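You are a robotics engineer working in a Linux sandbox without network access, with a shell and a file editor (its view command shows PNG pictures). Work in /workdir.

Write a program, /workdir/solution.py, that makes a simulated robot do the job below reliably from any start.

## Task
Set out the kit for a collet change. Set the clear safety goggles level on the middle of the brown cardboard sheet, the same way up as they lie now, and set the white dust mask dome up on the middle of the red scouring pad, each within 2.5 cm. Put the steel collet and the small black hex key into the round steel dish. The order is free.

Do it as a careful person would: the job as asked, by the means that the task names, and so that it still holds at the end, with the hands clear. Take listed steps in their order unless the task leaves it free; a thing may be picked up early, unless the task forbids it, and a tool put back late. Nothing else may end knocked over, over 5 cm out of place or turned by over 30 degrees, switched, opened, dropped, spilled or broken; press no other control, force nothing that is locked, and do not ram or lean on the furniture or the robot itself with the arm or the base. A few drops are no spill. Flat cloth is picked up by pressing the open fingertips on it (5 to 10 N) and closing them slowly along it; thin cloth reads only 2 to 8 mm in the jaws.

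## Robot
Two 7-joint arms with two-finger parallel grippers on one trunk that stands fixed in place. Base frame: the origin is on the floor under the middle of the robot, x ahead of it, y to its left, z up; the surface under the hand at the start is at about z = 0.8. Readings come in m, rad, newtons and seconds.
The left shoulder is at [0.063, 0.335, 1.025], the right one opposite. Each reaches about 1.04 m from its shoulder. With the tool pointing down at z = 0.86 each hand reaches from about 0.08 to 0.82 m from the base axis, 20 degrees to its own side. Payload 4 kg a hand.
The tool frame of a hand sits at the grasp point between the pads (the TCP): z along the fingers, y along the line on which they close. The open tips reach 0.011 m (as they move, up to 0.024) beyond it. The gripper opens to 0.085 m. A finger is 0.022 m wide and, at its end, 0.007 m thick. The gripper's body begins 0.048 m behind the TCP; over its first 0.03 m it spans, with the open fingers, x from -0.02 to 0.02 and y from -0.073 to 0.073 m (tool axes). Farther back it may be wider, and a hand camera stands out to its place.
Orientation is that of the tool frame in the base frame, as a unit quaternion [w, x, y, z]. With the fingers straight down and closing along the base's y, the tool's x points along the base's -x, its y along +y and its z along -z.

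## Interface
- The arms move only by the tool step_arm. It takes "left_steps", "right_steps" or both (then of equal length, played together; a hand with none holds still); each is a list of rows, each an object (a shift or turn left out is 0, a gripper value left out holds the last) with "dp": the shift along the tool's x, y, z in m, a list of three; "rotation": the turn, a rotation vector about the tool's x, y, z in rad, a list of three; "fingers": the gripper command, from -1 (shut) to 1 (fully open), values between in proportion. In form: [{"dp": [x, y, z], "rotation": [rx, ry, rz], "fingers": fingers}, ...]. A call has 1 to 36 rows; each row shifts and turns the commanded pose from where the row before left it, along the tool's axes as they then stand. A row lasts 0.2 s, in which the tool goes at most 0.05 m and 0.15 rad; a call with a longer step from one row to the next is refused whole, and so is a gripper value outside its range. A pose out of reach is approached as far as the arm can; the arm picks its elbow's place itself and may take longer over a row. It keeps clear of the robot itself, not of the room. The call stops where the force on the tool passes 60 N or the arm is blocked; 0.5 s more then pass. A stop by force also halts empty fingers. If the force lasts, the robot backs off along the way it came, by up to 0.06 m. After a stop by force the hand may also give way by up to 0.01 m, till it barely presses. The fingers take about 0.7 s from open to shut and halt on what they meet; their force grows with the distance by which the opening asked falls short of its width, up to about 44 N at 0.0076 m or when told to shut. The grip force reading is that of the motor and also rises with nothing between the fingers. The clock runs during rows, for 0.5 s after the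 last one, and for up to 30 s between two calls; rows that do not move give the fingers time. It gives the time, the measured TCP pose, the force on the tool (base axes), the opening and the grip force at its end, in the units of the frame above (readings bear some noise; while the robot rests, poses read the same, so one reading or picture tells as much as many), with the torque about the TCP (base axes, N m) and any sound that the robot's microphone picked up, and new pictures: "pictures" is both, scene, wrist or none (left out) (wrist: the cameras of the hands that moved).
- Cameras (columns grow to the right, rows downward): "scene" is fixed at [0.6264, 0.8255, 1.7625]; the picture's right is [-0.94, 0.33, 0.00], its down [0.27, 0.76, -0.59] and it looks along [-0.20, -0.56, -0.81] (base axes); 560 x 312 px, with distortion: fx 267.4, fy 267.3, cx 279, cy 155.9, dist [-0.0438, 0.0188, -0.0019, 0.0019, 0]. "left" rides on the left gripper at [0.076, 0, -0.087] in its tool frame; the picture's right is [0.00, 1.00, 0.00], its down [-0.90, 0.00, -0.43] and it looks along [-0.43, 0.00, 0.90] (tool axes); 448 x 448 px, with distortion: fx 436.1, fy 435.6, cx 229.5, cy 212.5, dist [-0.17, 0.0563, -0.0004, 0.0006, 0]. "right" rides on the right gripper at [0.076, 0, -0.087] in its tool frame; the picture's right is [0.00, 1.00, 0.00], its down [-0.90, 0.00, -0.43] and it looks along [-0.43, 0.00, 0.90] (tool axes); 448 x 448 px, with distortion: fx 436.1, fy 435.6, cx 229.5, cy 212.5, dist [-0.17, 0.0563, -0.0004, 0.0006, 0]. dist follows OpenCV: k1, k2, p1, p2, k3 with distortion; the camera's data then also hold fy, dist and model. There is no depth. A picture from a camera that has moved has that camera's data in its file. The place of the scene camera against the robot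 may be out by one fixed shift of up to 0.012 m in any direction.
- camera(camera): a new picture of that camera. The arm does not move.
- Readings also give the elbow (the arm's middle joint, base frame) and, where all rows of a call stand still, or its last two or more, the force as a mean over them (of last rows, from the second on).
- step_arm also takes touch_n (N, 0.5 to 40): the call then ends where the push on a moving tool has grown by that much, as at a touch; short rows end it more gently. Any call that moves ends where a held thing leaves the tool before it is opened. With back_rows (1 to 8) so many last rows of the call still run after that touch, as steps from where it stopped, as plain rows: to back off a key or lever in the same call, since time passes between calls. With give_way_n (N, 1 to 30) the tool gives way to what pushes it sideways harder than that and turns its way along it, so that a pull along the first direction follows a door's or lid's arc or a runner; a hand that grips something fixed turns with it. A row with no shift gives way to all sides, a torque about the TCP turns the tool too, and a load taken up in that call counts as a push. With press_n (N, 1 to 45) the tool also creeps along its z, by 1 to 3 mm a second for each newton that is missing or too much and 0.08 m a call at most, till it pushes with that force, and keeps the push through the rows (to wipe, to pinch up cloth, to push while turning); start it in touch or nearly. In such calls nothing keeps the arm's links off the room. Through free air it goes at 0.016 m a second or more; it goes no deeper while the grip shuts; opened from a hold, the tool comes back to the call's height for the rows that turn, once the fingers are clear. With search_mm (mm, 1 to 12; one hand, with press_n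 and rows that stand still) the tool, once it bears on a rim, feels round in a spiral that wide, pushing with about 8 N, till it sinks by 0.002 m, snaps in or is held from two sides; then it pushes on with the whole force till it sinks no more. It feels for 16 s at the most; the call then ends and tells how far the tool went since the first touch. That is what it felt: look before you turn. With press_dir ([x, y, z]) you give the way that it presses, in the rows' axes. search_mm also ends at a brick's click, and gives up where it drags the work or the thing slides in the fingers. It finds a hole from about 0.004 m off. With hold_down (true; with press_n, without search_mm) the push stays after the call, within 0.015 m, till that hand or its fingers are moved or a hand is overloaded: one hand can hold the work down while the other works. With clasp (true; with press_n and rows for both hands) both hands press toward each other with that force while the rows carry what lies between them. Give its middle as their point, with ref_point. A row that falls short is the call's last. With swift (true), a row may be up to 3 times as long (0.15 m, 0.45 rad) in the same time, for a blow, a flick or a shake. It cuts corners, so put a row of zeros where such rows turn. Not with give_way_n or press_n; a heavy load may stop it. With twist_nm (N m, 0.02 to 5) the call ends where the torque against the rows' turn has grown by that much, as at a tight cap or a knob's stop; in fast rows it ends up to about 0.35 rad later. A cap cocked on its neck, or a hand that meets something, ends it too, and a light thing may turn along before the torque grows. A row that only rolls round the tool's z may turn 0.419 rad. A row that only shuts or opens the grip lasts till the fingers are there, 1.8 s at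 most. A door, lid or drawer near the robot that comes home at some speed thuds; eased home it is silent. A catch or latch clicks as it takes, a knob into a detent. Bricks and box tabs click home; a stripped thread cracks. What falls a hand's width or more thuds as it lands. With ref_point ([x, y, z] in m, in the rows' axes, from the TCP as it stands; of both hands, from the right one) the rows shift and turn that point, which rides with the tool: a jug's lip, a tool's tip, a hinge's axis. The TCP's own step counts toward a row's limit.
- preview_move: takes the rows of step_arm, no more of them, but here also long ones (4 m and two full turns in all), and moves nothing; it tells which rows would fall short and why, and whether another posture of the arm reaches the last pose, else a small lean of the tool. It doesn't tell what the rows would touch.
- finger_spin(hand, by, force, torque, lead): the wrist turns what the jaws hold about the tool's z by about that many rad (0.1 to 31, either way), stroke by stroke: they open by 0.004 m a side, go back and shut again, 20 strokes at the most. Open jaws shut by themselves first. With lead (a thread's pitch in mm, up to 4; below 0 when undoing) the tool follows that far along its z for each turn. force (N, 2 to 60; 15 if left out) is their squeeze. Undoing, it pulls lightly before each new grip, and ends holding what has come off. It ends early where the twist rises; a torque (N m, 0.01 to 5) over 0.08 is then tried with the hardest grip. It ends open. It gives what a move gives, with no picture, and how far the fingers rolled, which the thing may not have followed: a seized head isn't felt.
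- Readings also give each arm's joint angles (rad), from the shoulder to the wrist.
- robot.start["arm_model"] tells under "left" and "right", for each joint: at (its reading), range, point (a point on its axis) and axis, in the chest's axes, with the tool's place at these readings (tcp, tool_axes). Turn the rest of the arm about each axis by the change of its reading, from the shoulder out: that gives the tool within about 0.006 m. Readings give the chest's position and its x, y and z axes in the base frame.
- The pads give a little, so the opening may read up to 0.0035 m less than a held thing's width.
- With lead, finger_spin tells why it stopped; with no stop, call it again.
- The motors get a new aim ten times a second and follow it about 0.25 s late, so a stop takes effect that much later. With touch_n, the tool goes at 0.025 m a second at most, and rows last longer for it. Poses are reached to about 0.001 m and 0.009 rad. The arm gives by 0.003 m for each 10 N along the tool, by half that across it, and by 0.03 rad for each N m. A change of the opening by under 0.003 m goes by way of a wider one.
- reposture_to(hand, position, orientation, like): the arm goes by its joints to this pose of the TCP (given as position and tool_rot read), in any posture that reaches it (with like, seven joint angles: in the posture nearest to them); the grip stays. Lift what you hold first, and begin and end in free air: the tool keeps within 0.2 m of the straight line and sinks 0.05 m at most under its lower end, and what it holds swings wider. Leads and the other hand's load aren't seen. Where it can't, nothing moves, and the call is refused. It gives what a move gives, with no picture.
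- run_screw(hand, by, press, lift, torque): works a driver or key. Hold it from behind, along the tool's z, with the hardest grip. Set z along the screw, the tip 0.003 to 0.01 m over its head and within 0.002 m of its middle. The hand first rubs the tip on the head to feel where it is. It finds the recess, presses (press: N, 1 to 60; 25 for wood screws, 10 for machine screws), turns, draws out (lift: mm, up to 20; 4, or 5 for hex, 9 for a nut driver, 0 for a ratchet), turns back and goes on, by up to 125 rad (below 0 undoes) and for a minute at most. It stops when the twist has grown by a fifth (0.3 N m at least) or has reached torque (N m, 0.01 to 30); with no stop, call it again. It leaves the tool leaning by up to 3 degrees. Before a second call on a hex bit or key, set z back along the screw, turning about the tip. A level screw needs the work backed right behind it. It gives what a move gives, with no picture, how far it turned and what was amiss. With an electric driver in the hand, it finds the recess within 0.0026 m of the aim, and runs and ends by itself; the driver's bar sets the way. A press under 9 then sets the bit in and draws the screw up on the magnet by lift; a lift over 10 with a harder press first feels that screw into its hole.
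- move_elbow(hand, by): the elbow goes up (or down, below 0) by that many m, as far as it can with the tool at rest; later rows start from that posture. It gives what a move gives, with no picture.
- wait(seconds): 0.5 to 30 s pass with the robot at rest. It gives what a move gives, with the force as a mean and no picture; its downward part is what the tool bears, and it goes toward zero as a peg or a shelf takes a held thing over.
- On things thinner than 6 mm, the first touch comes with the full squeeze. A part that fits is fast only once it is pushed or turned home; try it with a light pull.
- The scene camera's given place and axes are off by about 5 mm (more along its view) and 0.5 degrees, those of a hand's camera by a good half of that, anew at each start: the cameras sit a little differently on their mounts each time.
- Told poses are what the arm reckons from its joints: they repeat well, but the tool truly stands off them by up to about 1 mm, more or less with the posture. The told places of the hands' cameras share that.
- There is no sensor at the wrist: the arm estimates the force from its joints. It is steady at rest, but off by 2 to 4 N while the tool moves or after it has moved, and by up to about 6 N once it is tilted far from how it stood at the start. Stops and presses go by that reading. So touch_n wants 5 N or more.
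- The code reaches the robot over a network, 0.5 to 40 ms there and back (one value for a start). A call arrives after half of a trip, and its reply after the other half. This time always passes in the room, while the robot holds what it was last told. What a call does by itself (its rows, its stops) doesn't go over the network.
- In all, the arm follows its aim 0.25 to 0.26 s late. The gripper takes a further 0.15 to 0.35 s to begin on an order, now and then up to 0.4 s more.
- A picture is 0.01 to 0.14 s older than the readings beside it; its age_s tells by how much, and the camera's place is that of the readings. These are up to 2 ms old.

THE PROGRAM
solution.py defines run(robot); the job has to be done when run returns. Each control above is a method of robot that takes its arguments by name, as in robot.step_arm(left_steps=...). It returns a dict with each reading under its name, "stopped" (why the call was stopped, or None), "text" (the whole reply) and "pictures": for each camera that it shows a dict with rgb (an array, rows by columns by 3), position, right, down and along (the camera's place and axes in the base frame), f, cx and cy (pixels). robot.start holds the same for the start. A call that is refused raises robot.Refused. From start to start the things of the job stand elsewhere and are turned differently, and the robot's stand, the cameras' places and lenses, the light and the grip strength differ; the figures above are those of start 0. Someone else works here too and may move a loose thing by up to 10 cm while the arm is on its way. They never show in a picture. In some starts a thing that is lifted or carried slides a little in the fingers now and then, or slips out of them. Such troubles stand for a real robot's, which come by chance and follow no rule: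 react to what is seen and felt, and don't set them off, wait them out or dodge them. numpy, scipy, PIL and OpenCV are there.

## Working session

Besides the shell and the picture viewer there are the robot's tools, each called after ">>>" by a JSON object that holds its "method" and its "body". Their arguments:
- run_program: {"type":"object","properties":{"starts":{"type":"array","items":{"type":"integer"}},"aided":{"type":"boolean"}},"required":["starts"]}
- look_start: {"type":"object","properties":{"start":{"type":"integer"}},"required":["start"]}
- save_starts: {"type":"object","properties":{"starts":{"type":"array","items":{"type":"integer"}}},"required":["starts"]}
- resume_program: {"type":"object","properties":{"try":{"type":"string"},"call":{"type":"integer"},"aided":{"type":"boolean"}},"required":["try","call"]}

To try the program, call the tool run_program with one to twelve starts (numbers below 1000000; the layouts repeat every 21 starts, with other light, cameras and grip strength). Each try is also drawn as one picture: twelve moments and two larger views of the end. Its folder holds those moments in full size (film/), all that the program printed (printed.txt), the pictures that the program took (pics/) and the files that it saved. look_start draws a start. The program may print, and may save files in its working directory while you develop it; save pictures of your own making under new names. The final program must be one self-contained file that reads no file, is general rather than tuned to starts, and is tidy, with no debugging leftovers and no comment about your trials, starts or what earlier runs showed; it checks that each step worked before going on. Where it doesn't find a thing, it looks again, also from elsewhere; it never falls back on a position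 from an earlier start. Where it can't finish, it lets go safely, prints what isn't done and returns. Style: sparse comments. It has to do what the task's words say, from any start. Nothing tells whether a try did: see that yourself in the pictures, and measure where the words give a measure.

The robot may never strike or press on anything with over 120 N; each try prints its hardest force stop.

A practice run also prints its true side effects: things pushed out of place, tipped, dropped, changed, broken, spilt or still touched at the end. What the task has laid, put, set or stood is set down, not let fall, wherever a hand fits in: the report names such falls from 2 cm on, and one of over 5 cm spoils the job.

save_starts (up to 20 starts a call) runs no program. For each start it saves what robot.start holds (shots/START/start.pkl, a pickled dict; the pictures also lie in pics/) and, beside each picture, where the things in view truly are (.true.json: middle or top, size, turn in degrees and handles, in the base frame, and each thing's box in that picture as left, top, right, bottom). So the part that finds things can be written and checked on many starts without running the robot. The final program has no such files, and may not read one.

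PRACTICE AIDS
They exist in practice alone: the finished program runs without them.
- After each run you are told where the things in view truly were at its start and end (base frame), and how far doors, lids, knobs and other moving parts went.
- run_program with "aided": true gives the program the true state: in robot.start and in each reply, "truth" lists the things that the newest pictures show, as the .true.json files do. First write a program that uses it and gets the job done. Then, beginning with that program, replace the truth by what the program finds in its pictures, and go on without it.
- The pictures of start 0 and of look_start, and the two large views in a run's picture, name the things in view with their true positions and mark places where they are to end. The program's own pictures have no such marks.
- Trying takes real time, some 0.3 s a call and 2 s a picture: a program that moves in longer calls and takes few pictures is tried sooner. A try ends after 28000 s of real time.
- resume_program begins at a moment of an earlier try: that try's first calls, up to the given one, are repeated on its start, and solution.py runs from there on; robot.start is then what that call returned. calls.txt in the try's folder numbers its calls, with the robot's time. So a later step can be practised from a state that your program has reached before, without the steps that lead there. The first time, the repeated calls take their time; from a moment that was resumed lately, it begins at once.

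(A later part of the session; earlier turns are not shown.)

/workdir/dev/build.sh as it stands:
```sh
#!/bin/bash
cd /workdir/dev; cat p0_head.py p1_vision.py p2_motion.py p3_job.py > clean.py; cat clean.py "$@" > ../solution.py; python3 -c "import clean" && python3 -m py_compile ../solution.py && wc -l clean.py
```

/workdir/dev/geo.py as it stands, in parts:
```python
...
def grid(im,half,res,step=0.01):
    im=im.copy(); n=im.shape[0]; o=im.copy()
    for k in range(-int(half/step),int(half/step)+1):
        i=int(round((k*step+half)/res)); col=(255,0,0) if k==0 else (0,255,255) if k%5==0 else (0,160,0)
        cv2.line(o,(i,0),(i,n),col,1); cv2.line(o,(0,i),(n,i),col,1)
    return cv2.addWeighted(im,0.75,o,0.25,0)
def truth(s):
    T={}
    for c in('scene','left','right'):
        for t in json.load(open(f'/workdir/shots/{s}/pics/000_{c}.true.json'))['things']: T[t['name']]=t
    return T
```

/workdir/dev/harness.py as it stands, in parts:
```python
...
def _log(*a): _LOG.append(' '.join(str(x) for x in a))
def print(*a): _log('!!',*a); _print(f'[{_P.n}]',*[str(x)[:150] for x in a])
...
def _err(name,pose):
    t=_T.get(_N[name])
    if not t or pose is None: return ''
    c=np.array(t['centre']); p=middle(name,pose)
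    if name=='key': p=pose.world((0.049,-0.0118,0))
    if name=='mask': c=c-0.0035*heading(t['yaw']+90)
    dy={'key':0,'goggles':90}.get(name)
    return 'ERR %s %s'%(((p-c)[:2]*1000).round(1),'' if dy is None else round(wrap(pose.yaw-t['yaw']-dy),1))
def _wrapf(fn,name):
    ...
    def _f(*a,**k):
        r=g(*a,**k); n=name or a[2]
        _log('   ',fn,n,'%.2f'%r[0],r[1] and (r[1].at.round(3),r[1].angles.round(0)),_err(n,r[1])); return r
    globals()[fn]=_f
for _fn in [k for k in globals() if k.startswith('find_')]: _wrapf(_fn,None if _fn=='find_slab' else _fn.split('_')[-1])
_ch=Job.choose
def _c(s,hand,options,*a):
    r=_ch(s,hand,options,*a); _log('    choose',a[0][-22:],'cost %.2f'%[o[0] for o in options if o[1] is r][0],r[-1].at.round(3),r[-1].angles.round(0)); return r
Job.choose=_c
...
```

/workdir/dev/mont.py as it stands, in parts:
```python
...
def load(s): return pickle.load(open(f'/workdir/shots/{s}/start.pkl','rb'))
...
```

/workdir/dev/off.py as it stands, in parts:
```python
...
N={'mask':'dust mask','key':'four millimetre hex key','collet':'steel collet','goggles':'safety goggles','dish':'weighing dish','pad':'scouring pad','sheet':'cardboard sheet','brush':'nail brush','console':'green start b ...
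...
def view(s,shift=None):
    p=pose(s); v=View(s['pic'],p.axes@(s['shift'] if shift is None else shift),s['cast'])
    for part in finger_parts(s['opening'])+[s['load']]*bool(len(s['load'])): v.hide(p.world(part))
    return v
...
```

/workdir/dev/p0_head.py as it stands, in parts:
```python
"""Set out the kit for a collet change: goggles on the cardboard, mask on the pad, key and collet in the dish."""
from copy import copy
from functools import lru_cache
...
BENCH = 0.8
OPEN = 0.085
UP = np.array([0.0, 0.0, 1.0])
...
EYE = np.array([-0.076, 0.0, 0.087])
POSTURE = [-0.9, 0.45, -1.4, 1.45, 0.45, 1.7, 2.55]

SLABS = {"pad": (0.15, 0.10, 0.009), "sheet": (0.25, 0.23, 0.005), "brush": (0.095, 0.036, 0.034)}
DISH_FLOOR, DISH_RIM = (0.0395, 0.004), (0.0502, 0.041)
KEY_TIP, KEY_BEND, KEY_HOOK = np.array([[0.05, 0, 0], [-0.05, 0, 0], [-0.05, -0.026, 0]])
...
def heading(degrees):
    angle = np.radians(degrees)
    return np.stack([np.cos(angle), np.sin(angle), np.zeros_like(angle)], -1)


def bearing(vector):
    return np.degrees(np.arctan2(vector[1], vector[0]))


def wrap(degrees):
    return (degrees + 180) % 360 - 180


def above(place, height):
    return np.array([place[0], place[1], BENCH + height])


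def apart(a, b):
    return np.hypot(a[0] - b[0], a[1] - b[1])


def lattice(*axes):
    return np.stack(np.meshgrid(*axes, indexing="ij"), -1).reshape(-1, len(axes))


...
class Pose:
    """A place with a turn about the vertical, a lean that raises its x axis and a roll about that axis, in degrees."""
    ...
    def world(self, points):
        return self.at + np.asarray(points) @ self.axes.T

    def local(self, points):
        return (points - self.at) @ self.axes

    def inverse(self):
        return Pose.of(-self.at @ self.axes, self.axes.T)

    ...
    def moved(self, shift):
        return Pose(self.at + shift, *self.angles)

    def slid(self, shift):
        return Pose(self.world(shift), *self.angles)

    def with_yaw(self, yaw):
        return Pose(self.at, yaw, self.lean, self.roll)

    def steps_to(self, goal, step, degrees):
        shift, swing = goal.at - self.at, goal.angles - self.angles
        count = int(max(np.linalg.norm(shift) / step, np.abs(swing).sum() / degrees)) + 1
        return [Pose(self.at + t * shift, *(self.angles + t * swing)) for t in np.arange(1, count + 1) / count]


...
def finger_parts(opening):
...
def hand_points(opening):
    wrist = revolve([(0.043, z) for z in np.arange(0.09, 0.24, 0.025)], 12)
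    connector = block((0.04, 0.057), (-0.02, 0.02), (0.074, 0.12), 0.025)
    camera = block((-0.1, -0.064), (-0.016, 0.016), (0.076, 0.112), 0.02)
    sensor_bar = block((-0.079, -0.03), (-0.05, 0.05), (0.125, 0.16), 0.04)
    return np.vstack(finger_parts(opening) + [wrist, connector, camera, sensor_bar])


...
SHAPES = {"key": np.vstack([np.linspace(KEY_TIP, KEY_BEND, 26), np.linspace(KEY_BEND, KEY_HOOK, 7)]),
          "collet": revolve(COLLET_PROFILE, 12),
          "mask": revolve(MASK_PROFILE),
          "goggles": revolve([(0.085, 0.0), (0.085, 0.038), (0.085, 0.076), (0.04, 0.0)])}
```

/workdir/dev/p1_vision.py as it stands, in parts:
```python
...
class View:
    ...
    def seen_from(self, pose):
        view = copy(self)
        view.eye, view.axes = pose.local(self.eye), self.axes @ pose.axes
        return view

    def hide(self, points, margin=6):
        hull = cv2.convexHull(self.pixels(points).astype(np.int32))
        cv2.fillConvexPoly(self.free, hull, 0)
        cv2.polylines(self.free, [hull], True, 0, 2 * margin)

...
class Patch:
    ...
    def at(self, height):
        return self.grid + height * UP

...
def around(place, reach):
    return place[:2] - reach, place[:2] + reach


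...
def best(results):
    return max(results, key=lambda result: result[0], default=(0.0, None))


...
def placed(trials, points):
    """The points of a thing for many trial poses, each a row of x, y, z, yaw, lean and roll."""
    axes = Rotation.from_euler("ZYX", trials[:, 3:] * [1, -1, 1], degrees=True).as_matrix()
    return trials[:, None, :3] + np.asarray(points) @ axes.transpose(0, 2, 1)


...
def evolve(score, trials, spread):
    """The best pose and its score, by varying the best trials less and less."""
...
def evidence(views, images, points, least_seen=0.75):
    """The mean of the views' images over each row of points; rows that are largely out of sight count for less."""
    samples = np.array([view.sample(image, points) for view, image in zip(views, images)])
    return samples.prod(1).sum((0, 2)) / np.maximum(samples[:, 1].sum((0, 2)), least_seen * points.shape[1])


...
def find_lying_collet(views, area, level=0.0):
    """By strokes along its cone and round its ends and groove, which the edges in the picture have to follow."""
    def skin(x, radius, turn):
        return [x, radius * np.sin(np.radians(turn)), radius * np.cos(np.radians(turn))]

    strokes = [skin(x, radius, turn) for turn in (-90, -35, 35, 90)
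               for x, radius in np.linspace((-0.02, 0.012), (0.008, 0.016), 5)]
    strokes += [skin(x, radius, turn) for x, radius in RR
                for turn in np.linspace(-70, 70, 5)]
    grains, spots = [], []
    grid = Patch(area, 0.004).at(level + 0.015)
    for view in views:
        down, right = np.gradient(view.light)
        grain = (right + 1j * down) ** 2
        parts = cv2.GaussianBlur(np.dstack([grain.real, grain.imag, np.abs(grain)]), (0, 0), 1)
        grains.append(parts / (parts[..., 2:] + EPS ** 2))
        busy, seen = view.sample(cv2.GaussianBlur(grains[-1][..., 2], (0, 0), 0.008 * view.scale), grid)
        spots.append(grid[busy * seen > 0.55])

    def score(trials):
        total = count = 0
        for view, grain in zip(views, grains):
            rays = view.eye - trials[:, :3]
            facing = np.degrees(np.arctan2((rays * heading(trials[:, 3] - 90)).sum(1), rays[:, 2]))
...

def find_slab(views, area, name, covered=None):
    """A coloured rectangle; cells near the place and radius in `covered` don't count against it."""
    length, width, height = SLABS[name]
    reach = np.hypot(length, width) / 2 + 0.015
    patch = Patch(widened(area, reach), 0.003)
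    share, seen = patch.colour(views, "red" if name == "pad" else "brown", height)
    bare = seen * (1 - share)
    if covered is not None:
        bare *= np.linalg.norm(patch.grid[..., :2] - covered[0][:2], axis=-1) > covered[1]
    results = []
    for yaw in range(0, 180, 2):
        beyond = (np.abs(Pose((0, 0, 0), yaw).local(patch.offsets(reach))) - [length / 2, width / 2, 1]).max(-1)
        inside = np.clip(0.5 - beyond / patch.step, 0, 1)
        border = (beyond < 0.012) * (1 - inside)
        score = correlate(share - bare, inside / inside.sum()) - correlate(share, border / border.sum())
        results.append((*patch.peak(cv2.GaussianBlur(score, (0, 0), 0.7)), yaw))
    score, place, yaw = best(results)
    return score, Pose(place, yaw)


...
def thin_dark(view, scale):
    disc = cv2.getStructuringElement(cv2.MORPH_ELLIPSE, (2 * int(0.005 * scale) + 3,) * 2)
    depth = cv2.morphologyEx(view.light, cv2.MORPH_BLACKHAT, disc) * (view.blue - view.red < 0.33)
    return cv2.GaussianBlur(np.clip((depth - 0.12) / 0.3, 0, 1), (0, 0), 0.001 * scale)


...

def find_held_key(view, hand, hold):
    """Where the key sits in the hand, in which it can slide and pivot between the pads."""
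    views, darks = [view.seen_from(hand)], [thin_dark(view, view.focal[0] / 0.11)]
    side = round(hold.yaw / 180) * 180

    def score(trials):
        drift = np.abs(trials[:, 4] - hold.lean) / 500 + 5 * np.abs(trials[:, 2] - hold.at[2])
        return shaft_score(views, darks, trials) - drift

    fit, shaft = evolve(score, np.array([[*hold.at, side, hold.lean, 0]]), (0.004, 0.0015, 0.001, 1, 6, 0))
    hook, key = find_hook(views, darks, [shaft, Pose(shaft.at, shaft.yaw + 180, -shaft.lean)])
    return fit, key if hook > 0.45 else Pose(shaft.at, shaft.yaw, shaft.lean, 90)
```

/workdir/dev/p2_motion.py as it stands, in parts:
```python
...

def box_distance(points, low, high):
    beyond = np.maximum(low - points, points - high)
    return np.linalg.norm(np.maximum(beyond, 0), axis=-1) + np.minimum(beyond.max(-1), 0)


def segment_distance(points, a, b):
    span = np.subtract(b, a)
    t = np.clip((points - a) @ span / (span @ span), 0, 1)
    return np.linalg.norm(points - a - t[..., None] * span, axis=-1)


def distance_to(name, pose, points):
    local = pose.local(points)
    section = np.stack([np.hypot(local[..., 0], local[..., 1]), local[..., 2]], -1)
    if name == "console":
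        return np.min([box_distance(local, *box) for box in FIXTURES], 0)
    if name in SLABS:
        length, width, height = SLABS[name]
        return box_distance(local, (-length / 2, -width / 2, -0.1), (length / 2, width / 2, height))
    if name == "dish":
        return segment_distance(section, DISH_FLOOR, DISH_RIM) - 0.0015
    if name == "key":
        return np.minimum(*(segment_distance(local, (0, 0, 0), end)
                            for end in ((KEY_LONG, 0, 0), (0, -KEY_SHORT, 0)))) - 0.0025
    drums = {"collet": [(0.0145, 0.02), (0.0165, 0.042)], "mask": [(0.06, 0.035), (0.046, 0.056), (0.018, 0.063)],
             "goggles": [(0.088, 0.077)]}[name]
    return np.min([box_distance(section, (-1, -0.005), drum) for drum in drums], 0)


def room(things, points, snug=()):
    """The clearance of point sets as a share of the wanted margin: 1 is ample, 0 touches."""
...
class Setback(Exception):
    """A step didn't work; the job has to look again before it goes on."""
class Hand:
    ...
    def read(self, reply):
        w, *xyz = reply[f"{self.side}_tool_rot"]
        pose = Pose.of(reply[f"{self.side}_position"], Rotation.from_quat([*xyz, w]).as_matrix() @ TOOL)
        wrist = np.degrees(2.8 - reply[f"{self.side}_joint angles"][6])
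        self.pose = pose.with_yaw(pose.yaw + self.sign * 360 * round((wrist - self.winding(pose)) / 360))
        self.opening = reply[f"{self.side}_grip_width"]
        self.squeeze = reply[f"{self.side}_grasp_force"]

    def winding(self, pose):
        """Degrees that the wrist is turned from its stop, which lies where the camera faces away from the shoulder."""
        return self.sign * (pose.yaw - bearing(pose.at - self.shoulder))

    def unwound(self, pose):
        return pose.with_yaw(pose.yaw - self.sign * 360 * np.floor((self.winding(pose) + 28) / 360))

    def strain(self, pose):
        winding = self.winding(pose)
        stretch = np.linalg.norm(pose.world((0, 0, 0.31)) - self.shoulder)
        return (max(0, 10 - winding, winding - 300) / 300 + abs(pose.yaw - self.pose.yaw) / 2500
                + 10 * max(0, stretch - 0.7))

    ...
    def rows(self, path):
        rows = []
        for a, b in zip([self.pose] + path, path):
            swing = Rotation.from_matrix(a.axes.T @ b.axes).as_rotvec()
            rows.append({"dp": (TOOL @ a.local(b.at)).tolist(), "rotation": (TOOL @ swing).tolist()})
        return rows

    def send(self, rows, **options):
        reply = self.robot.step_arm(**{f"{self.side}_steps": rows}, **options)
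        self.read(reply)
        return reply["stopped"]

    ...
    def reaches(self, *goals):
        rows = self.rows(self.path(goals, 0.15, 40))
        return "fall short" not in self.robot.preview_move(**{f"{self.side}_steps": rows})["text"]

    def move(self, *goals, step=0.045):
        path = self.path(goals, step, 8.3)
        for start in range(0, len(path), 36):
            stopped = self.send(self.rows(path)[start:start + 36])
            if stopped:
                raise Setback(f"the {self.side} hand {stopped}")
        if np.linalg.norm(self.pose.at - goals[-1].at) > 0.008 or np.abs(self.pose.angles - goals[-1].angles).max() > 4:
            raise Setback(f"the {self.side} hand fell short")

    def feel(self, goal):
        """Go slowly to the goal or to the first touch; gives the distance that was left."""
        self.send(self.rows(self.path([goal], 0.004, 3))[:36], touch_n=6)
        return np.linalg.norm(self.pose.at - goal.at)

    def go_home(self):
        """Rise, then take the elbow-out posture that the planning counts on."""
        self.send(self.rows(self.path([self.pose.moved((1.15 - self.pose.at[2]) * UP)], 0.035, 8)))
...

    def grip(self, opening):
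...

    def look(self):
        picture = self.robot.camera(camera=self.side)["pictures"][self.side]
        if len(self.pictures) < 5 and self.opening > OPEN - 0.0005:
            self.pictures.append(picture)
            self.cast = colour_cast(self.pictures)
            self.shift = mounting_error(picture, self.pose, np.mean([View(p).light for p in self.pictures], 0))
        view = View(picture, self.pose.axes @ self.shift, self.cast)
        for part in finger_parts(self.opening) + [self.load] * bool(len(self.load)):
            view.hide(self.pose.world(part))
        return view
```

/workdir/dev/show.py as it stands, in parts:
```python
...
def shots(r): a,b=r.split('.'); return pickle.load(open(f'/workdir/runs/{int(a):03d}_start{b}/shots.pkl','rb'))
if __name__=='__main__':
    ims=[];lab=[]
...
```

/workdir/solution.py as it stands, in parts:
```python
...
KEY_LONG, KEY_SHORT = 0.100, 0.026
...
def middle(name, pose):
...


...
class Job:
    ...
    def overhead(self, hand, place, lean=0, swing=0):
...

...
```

```bash
cd /workdir/dev; python3 - <<'E'
s=open('p1_vision.py').read()
s=s.replace('''    strokes += [skin(x, radius, turn) for x, radius in RR
                for turn in np.linspace(-70, 70, 5)]''','''    strokes += [skin(x, radius, turn) for x, radius in ((-0.0215, 0.012), (0.011, 0.016), (0.015, 0.015), (0.021, 0.012))
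                for turn in np.linspace(-70, 70, 5)]''').replace("EPS ** 2","0.02 ** 2")
a=s.index("def find_held_key")
s=s[:a]+'''def follow_key(view, key):
    darks = [thin_dark(view, view.focal[0] / np.linalg.norm(key.at - view.eye))]
    offsets = np.linspace(-0.006, 0.006, 25)[:, None] * heading(key.yaw + 90)
    scores = evidence([view], darks, key.world(SHAPES["key"][1:24]) + offsets[:, None], 0.35)
    return scores.max(), key.moved(offsets[scores > scores.max() - 0.1].mean(0))


def find_held_key(view, hand, hold):
    """Where the key sits in the hand, by its short arm; it can slide and pivot between the pads."""
    views, darks = [view.seen_from(hand)], [thin_dark(view, view.focal[0] / 0.11)]
    marks = [(0.7, [(0, -0.01, 0), (0, -0.017, 0), (0, -0.0245, 0)]), (0.3, [(0.01, 0, 0), (0.02, 0, 0)]),
             (-0.5, [(0, -0.0275, 0), (0, -0.032, 0)]), (-0.5, [(0, 0.007, 0), (0, 0.012, 0)]),
             (-0.1, [(-0.0035, -0.017, 0), (0.0035, -0.017, 0)])]

    def depth(trials):
        return trials[:, 2] - trials[:, 0] * np.tan(np.radians(trials[:, 4])) * np.cos(np.radians(trials[:, 3]))

    before = np.array([[*hold.at, *hold.angles]])

    def score(trials):
        fit = sum(weight * evidence(views, darks, placed(trials, KEY_BEND + points)) for weight, points in marks)
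        return fit - np.abs(trials - before) @ [1, 0, 0, 0.01, 0.002, 0.002] - 30 * np.abs(depth(trials) - depth(before))

    trials = before + lattice(np.arange(-0.016, 0.017, 0.002), [0], [0], [0], range(-20, 21, 5), range(-180, 180, 15))
    return evolve(score, trials, (0.001, 0.001, 0.0005, 0.5, 3, 4))


'''
open('p1_vision.py','w').write(s)

s=open('p2_motion.py').read()
s=s.replace('''        return np.minimum(*(segment_distance(local, (0, 0, 0), end)
                            for end in ((KEY_LONG, 0, 0), (0, -KEY_SHORT, 0)))) - 0.0025
    drums = {"collet": [(0.0145, 0.02), (0.0165, 0.042)], "mask": [(0.06, 0.035), (0.046, 0.056), (0.018, 0.063)],
             "goggles": [(0.088, 0.077)]}[name]
    return np.min([box_distance(section, (-1, -0.005), drum) for drum in drums], 0)''','''        return np.minimum(*(segment_distance(local, KEY_BEND, end) for end in (KEY_TIP, KEY_HOOK))) - 0.0025
    drums = {"collet": [(0.0145, 0.0), (0.0165, 0.021)], "mask": [(0.06, 0.035), (0.046, 0.056), (0.018, 0.063)],
             "goggles": [(0.088, 0.077)]}[name]
    return np.min([box_distance(section, (-1, -0.021), drum) for drum in drums], 0)''')
s=s.replace('''drums = {"collet": [(0.0145, 0.0), (0.0165, 0.021)], "mask": [(0.06, 0.035), (0.046, 0.056), (0.018, 0.063)],
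             "goggles": [(0.088, 0.077)]}[name]
    return np.min([box_distance(section, (-1, -0.021), drum) for drum in drums], 0)''','''return np.min([box_distance(section, (-1, bottom), (radius, top)) for radius, bottom, top in DRUMS[name]], 0)''')
s=s.replace('''

def box_distance''','''DRUMS = {"collet": [(0.0145, -0.021, -0.003), (0.0165, -0.003, 0.021)],
         "mask": [(0.06, -0.01, 0.035), (0.046, 0, 0.056), (0.018, 0, 0.063)],
         "goggles": [(0.088, -0.01, 0.077)]}


def box_distance''',1)
s=s.replace("+ 10 * max(0, stretch - 0.7))","+ 10 * max(0, stretch - 0.7) + max(0, abs(pose.lean) + abs(pose.roll) / 2 - 40) / 8)")
s=s.replace('''        self.send(self.rows(self.path([goal], 0.004, 3))[:36], touch_n=6)
''','''        self.send(self.rows(self.path([goal], 0.004, 3))[:36], touch_n=6)
''')
s=s.replace("        for part in finger_parts(self.opening) + [self.load] * bool(len(self.load)):","        for part in finger_parts(self.opening):")
s=s.replace('''        path = self.path(goals, step, 8.3)
        for start in range(0, len(path), 36):
            stopped = self.send(self.rows(path)[start:start + 36])''','''        rows = self.rows(self.path(goals, step, 8.3))
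        for start in range(0, len(rows), 36):
            stopped = self.send(rows[start:start + 36])''')
open('p2_motion.py','w').write(s)
E
cat > p3_job.py <<'E'
# ---------------------------------------------------------------- grasps and places

TARGETS = {"goggles": "sheet", "mask": "pad", "key": "dish", "collet": "dish"}

Grasp = namedtuple("Grasp", "pose width cost")
Held = namedtuple("Held", "name hold width rest")

# Beyond the thing's width: the opening to approach, to grip and to let go, and the most that a hold may differ.
Jaws = namedtuple("Jaws", "approach grip release tolerance")
JAWS = {"goggles": Jaws(0.03, -1, 0.026, 0.008), "mask": Jaws(0.013, -0.0045, 0.018, 0.006),
        "key": Jaws(0.012, -1, 0.009, 0.0025), "collet": Jaws(0.016, -1, 0.007, 0.005)}
LIFT = {"goggles": 0.02, "mask": 0.025, "key": 0.018, "collet": 0.012}
HOVER = {"goggles": 0.021, "mask": 0.027, "key": 0.056, "collet": 0.049}


def is_upright(pose):
    return pose.axes[2, 2] > 0.7


def lowest(name, pose):
    return pose.world(SHAPES[name])[:, 2].min() - BENCH


def at_height(name, pose, height):
    return pose.moved((height - lowest(name, pose)) * UP)


def grasps(name, thing):
    yaws = range(0, 360, 15)
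    if name == "goggles":
        return [Grasp(Pose(thing.world((-0.057, 0, 0.06)), thing.yaw + side, lean), 0.044, abs(lean) / 50)
                for side, lean in product((90, -90), (0, 12, -12))]
    if name == "mask":
        return [Grasp(Pose(thing.at + 0.056 * UP, yaw, lean).slid(0.0235 * UP), 0.032, lean / 25)
                for yaw, lean in product(yaws, (0, 10))]
    if name == "key":
        return [Grasp(Pose(thing.world((x, 0, 0)), thing.yaw + side, lean).slid((0.017 if thing.lean else 0.0225) * UP),
                      0.004, 6 * abs(x - 0.005) + abs(lean) / 80 + side / 900)
                for x, side, lean in product((0.005, -0.015, 0.025, -0.032, 0.042), (0, 180), (0, 12, -12, 26, -26))]
    if is_upright(thing):
        return [Grasp(Pose(thing.at + 0.013 * UP, yaw, lean).slid(0.012 * UP), 0.032, lean / 400)
                for yaw, lean in product(yaws, (0, 10, 20, 28))]
    return [Grasp(Pose(thing.world((0, 0, z)), bearing(thing.axes[:, 2]) + side + turn, lean).slid(0.0145 * UP),
                  width, abs(lean) / 200 + turn / 600)
            for (turn, z, width), side, lean in product(((0, 0.006, 0.031), (90, 0, 0.042)), (0, 180), (0, 20, -20))]


def key_rests(dish, roll):
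    """The key is longer than the dish is wide: its bend goes on the floor, its long arm on the rim."""
    rests = []
    for yaw, twist in product(range(0, 360, 10), (0, -12, 12, -24, 24)):
        sideways, drop = -KEY_HOOK[1] * heading(roll + twist)[:2]
        height = DISH_FLOOR[1] + 0.0025 + max(drop, 0)
        bend = Pose(dish.at, yaw).world((-0.032, sideways / 2, height))
        lean = np.degrees(np.arctan2(DISH_RIM[1] + 0.005 - height, 0.08))
        rests.append(Pose(bend, yaw, lean, roll + twist).slid(-KEY_BEND))
    return rests


def level_rests(held, place, height):
    return [at_height(held.name, Pose(place, held.rest.yaw + turn, held.rest.lean, held.rest.roll), height)
            for turn in range(0, 360, 15)]


# ---------------------------------------------------------------- the job

FINDERS = {"goggles": find_goggles, "mask": find_mask, "key": find_key, "collet": find_collet}
LEAST_SCORE = {"console": 0.15, "dish": 0.6, "mask": 0.5, "collet": 0.66, "key": 0.72, "goggles": 0.6,
               "pad": 0.5, "sheet": 0.5, "brush": 0.4}
VIEW_DISTANCE = {"mask": 0.28, "key": 0.24, "collet": 0.22, "goggles": 0.34, "dish": 0.27, "pad": 0.32, "sheet": 0.43}


class Job:
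    def __init__(self, robot):
        self.left, self.right = self.hands = Hand(robot, "left"), Hand(robot, "right")
        self.troubles = (Setback, robot.Refused)
        self.things = {}
        self.held = None
        self.surveys = 0

    def others(self, *names):
        return {name: pose for name, pose in self.things.items() if name not in names}

    def bench(self, area=(-np.inf, np.inf)):
        button = self.things["console"].at[:2]
        return np.maximum(area[0], button + [-0.3, -0.31]), np.minimum(area[1], button + [-0.015, 1.15])

    def in_dish(self, place):
        return "dish" in self.things and apart(place, self.things["dish"].at) < 0.034

    def level(self, place):
        for name in ("pad", "sheet"):
            if name in self.things and distance_to(name, self.things[name], above(place, 0)) < 0:
                return SLABS[name][2]
        return DISH_FLOOR[1] if self.in_dish(place) else 0.0

    def is_done(self, name):
        thing, target = self.things[name], self.things[TARGETS[name]]
        if TARGETS[name] == "dish":
            return self.in_dish(thing.at) and thing.at[2] < BENCH + DISH_RIM[1] - 0.002
        return apart(thing.at, target.at) < 0.015

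    # ------------------------------------------------------------ moving

    def travel(self, hand, goal):
        """Go straight to the goal, rising over whatever is in the way; a load stays low."""
        self.make_way(hand, goal)
        step = 0.02 if len(hand.load) else 0.035
        path, body = [hand.pose] + hand.pose.steps_to(goal, step, 8), hand.body()
        enough = np.clip(min(room(self.things, pose.world(body)) for pose in (hand.pose, goal)) - 0.05, 0.1, 0.7)
        sinks = np.zeros(len(path))
        if len(hand.load):
            bottoms = np.array([pose.world(hand.load)[:, 2].min() for pose in path])
            sinks = bottoms - bottoms[[0, -1]].min()
            path = [pose.moved(-sink * UP) for pose, sink in zip(path, sinks)]
        lifts = np.r_[np.arange(0, 0.06, 0.003), np.arange(0.06, 0.26, 0.015)]
        rooms = [room(self.things, pose.world(body) + lifts[:-1, None, None] * UP) for pose in path[1:-1]]
        needs = [sinks[0], *(lifts[np.flatnonzero(row < enough).max(initial=-1) + 1] for row in rooms), sinks[-1]]
        index = np.arange(len(path))
        rises = (needs - step * np.maximum(np.abs(index[:, None] - index) - 1, 0)).max(1)
        hand.move(*(pose.moved(rise * UP) for pose, rise in zip(path, rises)), goal, step=1.42 * step)

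    def make_way(self, hand, goal):
        other = self.left if hand is self.right else self.right
        if other.sign * (other.pose.at[1] - goal.at[1]) < 0.33:
            y = other.sign * max(0.35, other.sign * goal.at[1] + 0.38)
            self.travel(other, other.overhead((0.42, y, 1.1)))

    @staticmethod
    def choose(hand, options, failure):
        """The cheapest option, each a cost, poses and further details, whose poses the arm can follow."""
        for option in sorted(options, key=lambda option: option[0])[:20]:
            if option[0] < 2 and hand.reaches(*option[1]):
                return option[1:]
        raise Setback(failure)

    # ------------------------------------------------------------ looking

    def detect(self, name, groups, area):
        """Look for a thing in groups of views, and note where it is if it is there."""
        if name in FINDERS:
            score, pose = self.search(FINDERS[name], groups, area)
            if name == "collet" and score < 0.8:
                fit, lying = self.search(find_lying_collet, groups, area)
                score, pose = best([(score, pose), (fit + 0.06, lying)])
        elif name in SLABS:
            guest = self.things.get({"pad": "mask", "sheet": "goggles"}.get(name))
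            if name == "pad" and self.held:
                guest = self.right.pose @ self.held.hold
            score, pose = find_slab(sum(groups, []), area, name, guest)
        else:
            score, pose = (find_console if name == "console" else find_dish)(sum(groups, []), area)
        if score > LEAST_SCORE[name]:
            self.things[name] = pose
        return score > LEAST_SCORE[name]

    def search(self, finder, groups, area):
        score, pose, views = best((*finder(views, area), views) for views in groups)
        if pose and self.level(pose.at):
            return finder(views, around(pose.at, 0.04), self.level(pose.at))
        return score, pose

    def locate_console(self):
        for x, y in ((0.4, -0.33), (0.38, -0.22), (0.38, -0.45), (0.5, -0.33)):
            self.right.move(self.right.overhead((x, y, 1.15)))
            if self.detect("console", [[self.right.look()]], (np.array([0.4, -0.7]), np.array([0.9, 0.0]))):
                return
        raise Setback("the console isn't in sight")

    def survey(self):
        """Look over the whole bench for what is missing, each time from other places."""
        ahead, aside, height, swing = ((-0.25, 0, 0.32, 0), (-0.2, 0.07, 0.27, 15), (-0.19, -0.04, 0.3, 70))[self.surveys % 3]
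        self.surveys += 1
        groups = []
        for hand, y in ((self.right, -0.18), (self.left, 0.85), (self.left, 0.63), (self.left, 0.39),
                        (self.right, -0.01), (self.right, 0.17)):
            self.travel(hand, hand.overhead(self.things["console"].at + [ahead, y + aside, height], -5, swing))
            groups.append(hand.look_twice())
        for name in ("dish", "mask", "goggles", "pad", "sheet", "brush", "collet", "key"):
            if name not in self.things:
                self.detect(name, groups, self.bench())

    def aim(self, hand, place, distance, slant=19):
        """Point the camera at the place from a pose that leaves room for a second picture beside it."""
        body = np.vstack([hand.body(), hand.body() + SIDESTEP])
        options = []
        for yaw, lean, farther in product(range(0, 360, 15), (0, 8, 16), (0, 0.05, 0.1)):
            sight = Pose((0, 0, 0), yaw, lean + slant).world((distance + farther) * UP)
            pose = hand.unwound(Pose(place + sight, yaw, lean).slid(-EYE - SIDESTEP / 2))
            cost = 4 * (1 - room(self.things, pose.world(body))) + hand.strain(pose) + lean / 200 + farther
            options.append((cost, [pose, pose.slid(SIDESTEP)]))
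        (pose, _), = self.choose(hand, options, "there is no free place to look from")
        self.travel(hand, pose)

    def inspect(self, hand, name):
        """Look closely at a thing, following it if it has been moved."""
        if name not in self.things and not self.held:
            self.survey()
        for _ in range(4 * (name in self.things)):
            place = self.things[name].at
            self.aim(hand, place, VIEW_DISTANCE[name], 15 if self.held else 19)
            views = hand.look_twice() if name in ("key", "collet") else [hand.look()]
            if self.detect(name, [views], self.bench(around(place, 0.12))):
                if apart(place, self.things[name].at) < 0.03:
                    return
            else:
                self.aim(hand, place, 0.42, 24)
                if not self.detect(name, [hand.look_twice()], self.bench(around(place, 0.18))):
                    break
        self.things.pop(name, None)
        raise Setback(f"the {name} isn't in sight")

    # ------------------------------------------------------------ planning

    def settings(self, hand, held, rests, shifts, hover):
        """Options for setting down, each with the hand's pose above the place and on it."""
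        name, to_hand = held.name, held.hold.inverse()
        body = np.vstack([hand_points(held.width + JAWS[name].release), held.hold.world(SHAPES[name])])
        things = self.others(name, "pad", "sheet")
        options = []
        for rest in rests:
            down = hand.unwound(rest @ to_hand)
            cost = hand.strain(down) + abs(down.roll) / 200
            if cost > 1:
                continue
            flatter = Pose(rest.at, rest.yaw, rest.lean / 2, rest.roll) if name == "key" else rest
            over = at_height(name, flatter, hover) @ to_hand
            over = over.with_yaw(down.yaw + wrap(over.yaw - down.yaw))
            swept = np.vstack([pose.world(body) for pose in [over] + over.steps_to(down, 0.017, 30)])
            rooms = room(things, swept + shifts[:, None], snug=("dish", "key", "collet"))
            if name == "collet" and "key" in things:
                key = things["key"].world(SHAPES["key"])
                rooms = np.minimum(rooms, 0.3 + distance_to(name, rest, key - shifts[:, None]).min(1) / 0.005)
            costs = np.where(rooms > 0.15, 0.7 * (1 - rooms) + 30 * shifts[:, 2], np.inf)
            shift = shifts[np.argmin(costs)]
            options.append((cost + costs.min(), [over.moved(shift), down.moved(shift)]))
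        return options

    def settings_on_target(self, hand, held):
        name, target = held.name, self.things[TARGETS[held.name]]
        shifts = np.zeros((1, 3))
        if name == "key":
            return self.settings(hand, held, key_rests(target, held.rest.roll), shifts, HOVER[name])
        if name == "collet":
            shifts = lattice(*[np.arange(-0.021, 0.022, 0.003)] * 2, [0])
            order = np.abs(np.linalg.norm(shifts, axis=1) - 0.013)
            if "key" in self.things and self.in_dish(self.things["key"].at):
                axes = target.at + shifts[:, None] + lattice([0], [0], [0.01, 0.02, 0.03])
                gaps = distance_to("key", self.things["key"], axes).min(1)
                order = np.linalg.norm(shifts, axis=1) - 5 * np.minimum(gaps, 0.018)
            shifts = shifts[np.argsort(order)[:14]]
            if not is_upright(held.rest):
                shifts = np.vstack([shifts, shifts + 0.012 * UP])
        return self.settings(hand, held, level_rests(held, target.at, self.level(target.at)), shifts, HOVER[name])

    def settings_aside(self, hand, held):
        """On a free spot of the bench nearby, from where the thing can be grasped anew."""
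        spots = self.things["console"].at + lattice(np.arange(-0.23, -0.08, 0.01), np.arange(-0.2, 0.9, 0.01), [0.005])
        gaps = np.min([distance_to(name, pose, spots) for name, pose in self.things.items()], 0)
        spot = spots[np.argmax(np.minimum(gaps, 0.09) - 0.1 * np.linalg.norm(spots - hand.pose.at, axis=1))]
        if held.name == "key":
            held = held._replace(rest=Pose(spot, held.rest.yaw, 0, held.rest.roll))
        return self.settings(hand, held, level_rests(held, spot, 0.002), np.zeros((1, 3)), LIFT[held.name])

    def plan_grasp(self, hand, name):
        thing, things = self.things[name], self.others(name, "pad", "sheet")
        free = []
        for grasp, width, cost in grasps(name, thing):
            grasp = hand.unwound(grasp)
            start = grasp.slid((0.045 if name == "goggles" else 0.032) * UP)
            body = hand_points(width + JAWS[name].approach)
            share = room(things, np.vstack([pose.world(body) for pose in (grasp, start, grasp.moved(0.02 * UP))]))
            if share > 0.15:
                free.append((cost + 0.7 * (1 - share) + hand.strain(grasp), [start, grasp], width))
        options, setting_costs = [], {}
        for cost, poses, width in sorted(free, key=lambda option: option[0]):
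            if sum(option[0] < cost + 0.2 for option in options) > 3:
                break
            hold = poses[1].inverse() @ thing
            kind = (*hold.at.round(3), poses[1].lean, round(hold.yaw) if name == "key" else width)
            if kind not in setting_costs:
                settings = self.settings_on_target(hand, Held(name, hold, width, thing))
                setting_costs[kind] = min([1.6] + [option[0] for option in settings])
            options.append((cost / 2 + setting_costs[kind] / 3, poses, width))
        return self.choose(hand, options, f"there is no room to grasp the {name}")

    # ------------------------------------------------------------ handling

    def confirm(self, hand, name):
        """A last look before the grasp; gives the small correction that it calls for."""
        before, view = self.things[name], hand.look()
        if name == "key":
            score, pose = follow_key(view, before)
        else:
            finder = FINDERS[name] if is_upright(before) else find_lying_collet
            score, pose = finder([view], around(before.at, 0.015), self.level(before.at))
        if score < 0.4 or apart(pose.at, before.at) > 0.009:
            raise Setback(f"the {name} has moved")
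        return pose.at - before.at

    def check_hold(self, hand):
        if abs(hand.opening - self.held.width) > JAWS[self.held.name].tolerance or hand.squeeze < 1.2:
            raise Setback(f"the {self.held.name} isn't in the fingers")

    def carry(self, hand, held):
        self.held, hand.load = held, held.hold.world(SHAPES[held.name])

    def key_has_slid(self, hand, view):
        held = self.held
        score, hold = find_held_key(view, hand.pose, held.hold)
        if score < 0.55 or np.abs(hold.world(SHAPES["key"]) - hand.load).max() < 0.004:
            return False
        self.carry(hand, held._replace(hold=hold, rest=Pose(held.rest.at, held.rest.yaw, 0, hold.roll)))
        return True

    def pick(self, hand, name):
        (start, grasp), width = self.plan_grasp(hand, name)
        hand.grip(width + JAWS[name].approach)
        glance = 20 * np.sign(start.local(self.things[name].at)[1]) if name == "goggles" else 0
        self.travel(hand, Pose(start.at, start.yaw, start.lean, glance))
        shift = self.confirm(hand, name) * (name != "goggles")
        thing, grasp = self.things[name].moved(shift), grasp.moved(shift)
        hand.move(start.moved(shift))
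        by_touch = {"key": 0.0006, "mask": 0.0025}.get(name, 0) if not thing.lean else 0
        if hand.feel(grasp.moved(-0.009 * UP) if by_touch else grasp) > (0.015 if by_touch else 0.004):
            raise Setback(f"the fingers met something over the {name}")
        if by_touch:
            hand.move(hand.pose.moved(by_touch * UP))
        hand.grip(width + JAWS[name].grip)
        del self.things[name]
        self.carry(hand, Held(name, hand.pose.inverse() @ thing, width, thing))
        self.check_hold(hand)
        hand.move(hand.pose.moved((LIFT[name] - min(lowest(name, thing), 0)) * UP), step=0.007)
        self.check_hold(hand)
        if name == "key":
            self.key_has_slid(hand, hand.look())

    def hover(self, hand, options):
        (over, down), = self.choose(hand, options, f"there is no room to set down the {self.held.name}")
        self.travel(hand, over)
        self.check_hold(hand)
        return down

    def place(self, hand):
        name, target = self.held.name, TARGETS[self.held.name]
        for _ in range(4):
            down = self.hover(hand, self.settings_on_target(hand, self.held))
            if target == "sheet":
                return self.set_down(hand, down)
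            expected, view = self.things[target].at, hand.look()
            if name != "key":
                view.hide(hand.pose.world(hand.load))
            if not self.detect(target, [[view]], around(expected, 0.03)):
                self.inspect(hand, target)
            elif apart(expected, self.things[target].at) < 0.006 and not (name == "key" and self.key_has_slid(hand, view)):
                return self.set_down(hand, down.moved(self.things[target].at - expected))
        raise Setback(f"the {name} doesn't come to rest over the {target}")

    def set_down(self, hand, down):
        if hand.feel(down.moved((0 if self.held.name == "key" else -0.002) * UP)) > 0.015:
            raise Setback(f"the {self.held.name} met something on its way down")
        self.release(hand)

    def release(self, hand):
        name, hold, width, _ = self.held
        thing = hand.pose @ hold
        self.things[name] = at_height(name, thing, self.level(thing.at))
        self.held, hand.load = None, np.empty((0, 3))
        hand.withdraw(max(width, hand.opening) + JAWS[name].release)

    def recover(self, hand):
        """Leave the hand empty, open and clear of the bench."""
        if not self.held:
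            if hand.opening < OPEN - 0.002:
                hand.withdraw(hand.opening)
            return
        try:
            self.check_hold(hand)
            hand.feel(self.hover(hand, self.settings_aside(hand, self.held)))
        except self.troubles as trouble:
            print(trouble)
        self.release(hand)

    def deliver(self, name, attempts):
        """Bring a thing to its place, until a fresh look shows it there."""
        hand = self.left if name == "goggles" else self.right
        for attempt in range(attempts + 1):
            try:
                self.inspect(hand, TARGETS[name])
                self.inspect(hand, name)
                if self.is_done(name):
                    return True
                if attempt < attempts:
                    self.pick(hand, name)
                    self.place(hand)
            except self.troubles as trouble:
                print(trouble)
                self.recover(hand)
        return False

    def run(self):
        done = set()
        try:
            for hand in self.hands:
                hand.go_home()
            self.locate_console()
            self.survey()
            for name in TARGETS:
                self.deliver(name, 5)
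            for name in reversed(TARGETS):
                if self.deliver(name, 2):
                    done.add(name)
            for hand in self.hands:
                self.travel(hand, hand.overhead((0.4, 0.33 * hand.sign, 1.12)))
        except self.troubles as trouble:
            print(trouble)
        for name, target in TARGETS.items():
            if name not in done:
                print(f"Not done: the {name} isn't seen {'in' if target == 'dish' else 'on'} the {target}.")


def run(robot):
    Job(robot).run()
E
python3 - <<'E'
s=open('p0_head.py').read()
s=s.replace("from copy","from collections import namedtuple\nfrom copy").replace("POSTURE =","SIDESTEP = np.array([0.0, 0.06, 0.0])\nPOSTURE =")
open('p0_head.py','w').write(s)
s=open('p1_vision.py').read()
s=s.replace('''def find_slab(views, area, name, covered=None):
    """A coloured rectangle; cells near the place and radius in `covered` don't count against it."""''','''def find_slab(views, area, name, guest):
    """A coloured rectangle; what its guest, the mask or the goggles, covers doesn't count against it."""''')
s=s.replace('''    if covered is not None:
        bare *= np.linalg.norm(patch.grid[..., :2] - covered[0][:2], axis=-1) > covered[1]''','''    if guest:
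        bare *= np.linalg.norm(patch.grid[..., :2] - guest.at[:2], axis=-1) > 0.5 * length''')
s=s.replace('''    score, place, yaw = best(results)
    return score, Pose(place, yaw)''','''    score, place, yaw = best(results)
    mostly_covered = name == "pad" and guest and apart(guest.at, place) < 0.08
    return score + (0.44 if mostly_covered else 0), Pose(place, yaw)''')
open('p1_vision.py','w').write(s)
s=open('p2_motion.py').read()
s=s.replace('''    def strain(self''','''    def overhead(self, place, lean=0, swing=0):
        pose = Pose(place, 0, lean)
        return pose.with_yaw(self.sign * (max(0, -5 - self.winding(pose)) + swing))

    def strain(self''')
s=s.replace('''    def look(self):''','''    def withdraw(self, opening):
        if opening > self.opening:
            self.grip(opening)
        self.move(self.pose.slid(0.055 * UP), step=0.012)
        self.grip(OPEN)

    def look_twice(self):
        first = self.look()
        self.move(self.pose.slid(SIDESTEP))
        return [first, self.look()]

    def look(self):''')
open('p2_motion.py','w').write(s)
s=open('harness.py').read()
s=s.replace("p=middle(name,pose)","p=pose.at").replace("pose.world((0.049,-0.0118,0))","pose.world((-0.001,-0.0118,0))")
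s=s.replace("((p-c)[:2]*1000).round(1)","((p-c)[:3 if name=='key' else 2]*1000).round(1)")
s=s.replace("        _log('   ',fn,n,","        q=a[1]@r[1] if 'held' in fn else r[1]\n        _log('   ',fn,n,").replace("_err(n,r[1])); return r","_err(n,q),(a[2].at.round(3),a[2].angles.round(0)) if 'held' in fn else ''); return r")
s=s.replace("if k.startswith('find_')]","if k.startswith(('find_','follow_')) and k!='find_hook']")
s=s.replace("_ch=Job.choose","for _k in FINDERS: FINDERS[_k]=globals()['find_'+_k]\n_ch=Job.choose")
s=s.replace("r=_ch(s,hand,options,*a); _log('    choose',a[0][-22:],'cost %.2f'%[o[0] for o in options if o[1] is r][0],r[-1].at.round(3),r[-1].angles.round(0)); return r","r=_ch(hand,options,*a); _log('    choose',a[0][-22:],'cost %.2f'%[o[0] for o in options if o[1] is r[0]][0],r[0][-1].at.round(3),r[0][-1].angles.round(0)); return r")
open('harness.py','w').write(s)
s=open('off.py').read().replace("+[s['load']]*bool(len(s['load']))",""); open('off.py','w').write(s)
E
./build.sh harness.py
cat > t5.py <<'E'
# planning only, from true poses
from off import *
from geo import truth
class R:
    Refused=ValueError
    def __init__(s,d): s.start=d
    def preview_move(s,**k): return {'text':''}
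def things(k):
    T={}
    for q in (k+42,k+21,k):
        if q<60: T.update(truth(q))
    o={}
    for n,m in N.items():
        if m not in T: continue
        t=T[m]; c=np.array(t['centre']); y=t.get('yaw',0)
        o[n]=Pose(above(c,0),0) if n=='console' else Pose(c) if n=='collet' else Pose(c,y,0,90*(t['tilt']>45)).slid((0.001,0.0118,0)) if n=='key' else Pose(above(c,0),y+90*(n=='goggles'))
    return o
if __name__=='__main__':
  for k in map(int,sys.argv[1:]):
    j=Job(R(load(0))); j.things=things(k); o=[]; t=time.time()
    if len(j.things)<9: print(k,'missing',set(N)-set(j.things))
    for n in TARGETS:
        h=j.left if n=='goggles' else j.right
        try:
            (st,g),w=j.plan_grasp(h,n); h.pose=g; th=j.things.pop(n); held=Held(n,g.inverse()@th,w,th); op=j.settings_on_target(h,held)
            (ov,d),=j.choose(h,op,'no set'); j.things[n]=d@held.hold; o.append('%s %s>%s c%.2f'%(n[0],g.angles[:2].round().astype(int),d.angles.round().astype(int),min(x[0] for x in op))+(' x%.3f'%held.hold.at[0] if n=='key' else ''))
        except (Setback,KeyError) as e: o.append(n+' FAIL '+str(e))
    print(k,' | '.join(o).replace('  ',' '),'t%.0f'%(time.time()-t))
E
python3 t5.py $(seq 0 10) > /tmp/o & python3 t5.py $(seq 11 20) > /tmp/o2; wait; cat /tmp/o /tmp/o2
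```

```text
1101 clean.py
0 g [85 0]>[85 0 0] c0.00 | m [0 0]>[0 0 0] c0.00 | k [3 0]>[-50 23 12] c0.29 x-0.005 | c [0 0]>[0 0 0] c0.05 t6
1 g [101  0]>[101  0  0] c0.00 | m [0 0]>[0 0 0] c0.00 | k [-283  0]>[-300  26 -24] c0.48 x-0.005 | c [-15 28]>[-15 28  0] c0.53 t7
2 g [90 0]>[90 0 0] c0.00 | m [0 0]>[0 0 0] c0.00 | k [-87  0]>[-10 26  0] c0.29 x-0.005 | c [-45  0]>[0 0 0] c0.42 t4
3 g [94 0]>[94 0 0] c0.00 | m [0 0]>[0 0 0] c0.00 | k [-8 0]>[-20 10  0] c0.14 x-0.005 | c [-30  0]>[-120  0  0] c0.54 t4
4 g [90 0]>[90 0 0] c0.00 | m [0 0]>[0 0 0] c0.00 | k [-5 0]>[-20 26  0] c0.27 x-0.005 | c [-15  0]>[0 0 0] c0.30 t5
5 g [90 0]>[90 0 0] c0.00 | m [0 0]>[0 0 0] c0.00 | k [-123  0]>[-70 23 12] c0.29 x-0.005 | c [15 20]>[-30 20  0] c0.02 t5
6 g [20 0]>[35 0 0] c0.01 | m [0 0]>[0 0 0] c0.00 | k [28 0]>[-270  26  0] c0.37 x-0.005 | c [15 28]>[-15 28  0] c0.01 t4
7 g [27 0]>[27 0 0] c0.00 | m [0 0]>[0 0 0] c0.00 | k [-141  0]>[-320  26  0] c0.45 x-0.005 | c [-30 28]>[-30 28  0] c0.21 t5
8 g [95 0]>[95 0 0] c0.00 | m [0 0]>[0 0 0] c0.00 | k [-178  0]>[-280  26  0] c0.29 x-0.005 | c [15 20]>[-15 20  0] c0.01 t4
9 g [-5 0]>[10 0 0] c0.01 | m [-15  0]>[-15  0  0] c0.00 | k [22 0]>[-90 23 12] c0.32 x-0.005 | c [ 0 20]>[-30 20  0] c0.01 t5
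10 g [90 0]>[90 0 0] c0.00 | m [0 0]>[0 0 0] c0.00 | k [-82  0]>[-80 26  0] c0.25 x-0.005 | c [ 0 28]>[ 0 28 0] c0.00 t5
11 g [98 0]>[98 0 0] c0.00 | m [0 0]>[0 0 0] c0.00 | k [-176 -12]>[-270  14  0] c0.29 x-0.005 | c [-180  0]>[0 0 0] c0.15 t7
12 g [90 0]>[90 0 0] c0.00 | m [0 0]>[0 0 0] c0.00 | k [-258  0]>[-280  26  0] c0.26 x-0.005 | c [-255  0]>[-30  0  0] c0.26 t5
13 g [84 0]>[84 0 0] c0.00 | m [0 0]>[-15  0  0] c0.29 | k [-202  0]>[-300  26  0] c0.29 x-0.005 | c [-315  20]>[-45 20  0] c0.11 t5
14 g [-23  0]>[22 0 0] c0.02 | m [0 0]>[0 0 0] c0.00 | k [-272  0]>[-270  26  0] c0.25 x-0.005 | c [-30 20]>[-30 20  0] c0.00 t5
15 g [95 0]>[95 0 0] c0.00 | m [-15  0]>[-30  0  0] c0.51 | k [-261  0]>[-270  26 -12] c0.31 x-0.005 | c [-255  10]>[-45 10  0] c0.67 t5
16 g [90 0]>[90 0 0] c0.00 | m [0 0]>[0 0 0] c0.00 | k [-277  0]>[-280  26  0] c0.25 x-0.005 | c [-15 20]>[-15 20  0] c0.00 t5
17 g [90 0]>[90 0 0] c0.00 | m [0 0]>[0 0 0] c0.00 | k [-160  0]>[-290  26  0] c0.30 x0.015 | c [-165  0]>[-30  0  0] c0.60 t4
18 g [90 0]>[90 0 0] c0.00 | m [0 0]>[0 0 0] c0.00 | k [-282  0]>[-280  26 -12] c0.31 x-0.005 | c [-285  20]>[-15 20  0] c0.11 t5
19 g [90 0]>[90 0 0] c0.00 | m [0 0]>[0 0 0] c0.00 | k [-256  0]>[-260  26  0] c0.25 x-0.005 | c [ 0 20]>[-15 20  0] c0.01 t5
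20 g [2 0]>[17 0 0] c0.01 | m [0 0]>[0 0 0] c0.00 | k [-213  0]>[-280  26  0] c0.28 x-0.005 | c [-255  0]>[0 0 0] c0.58 t4
```

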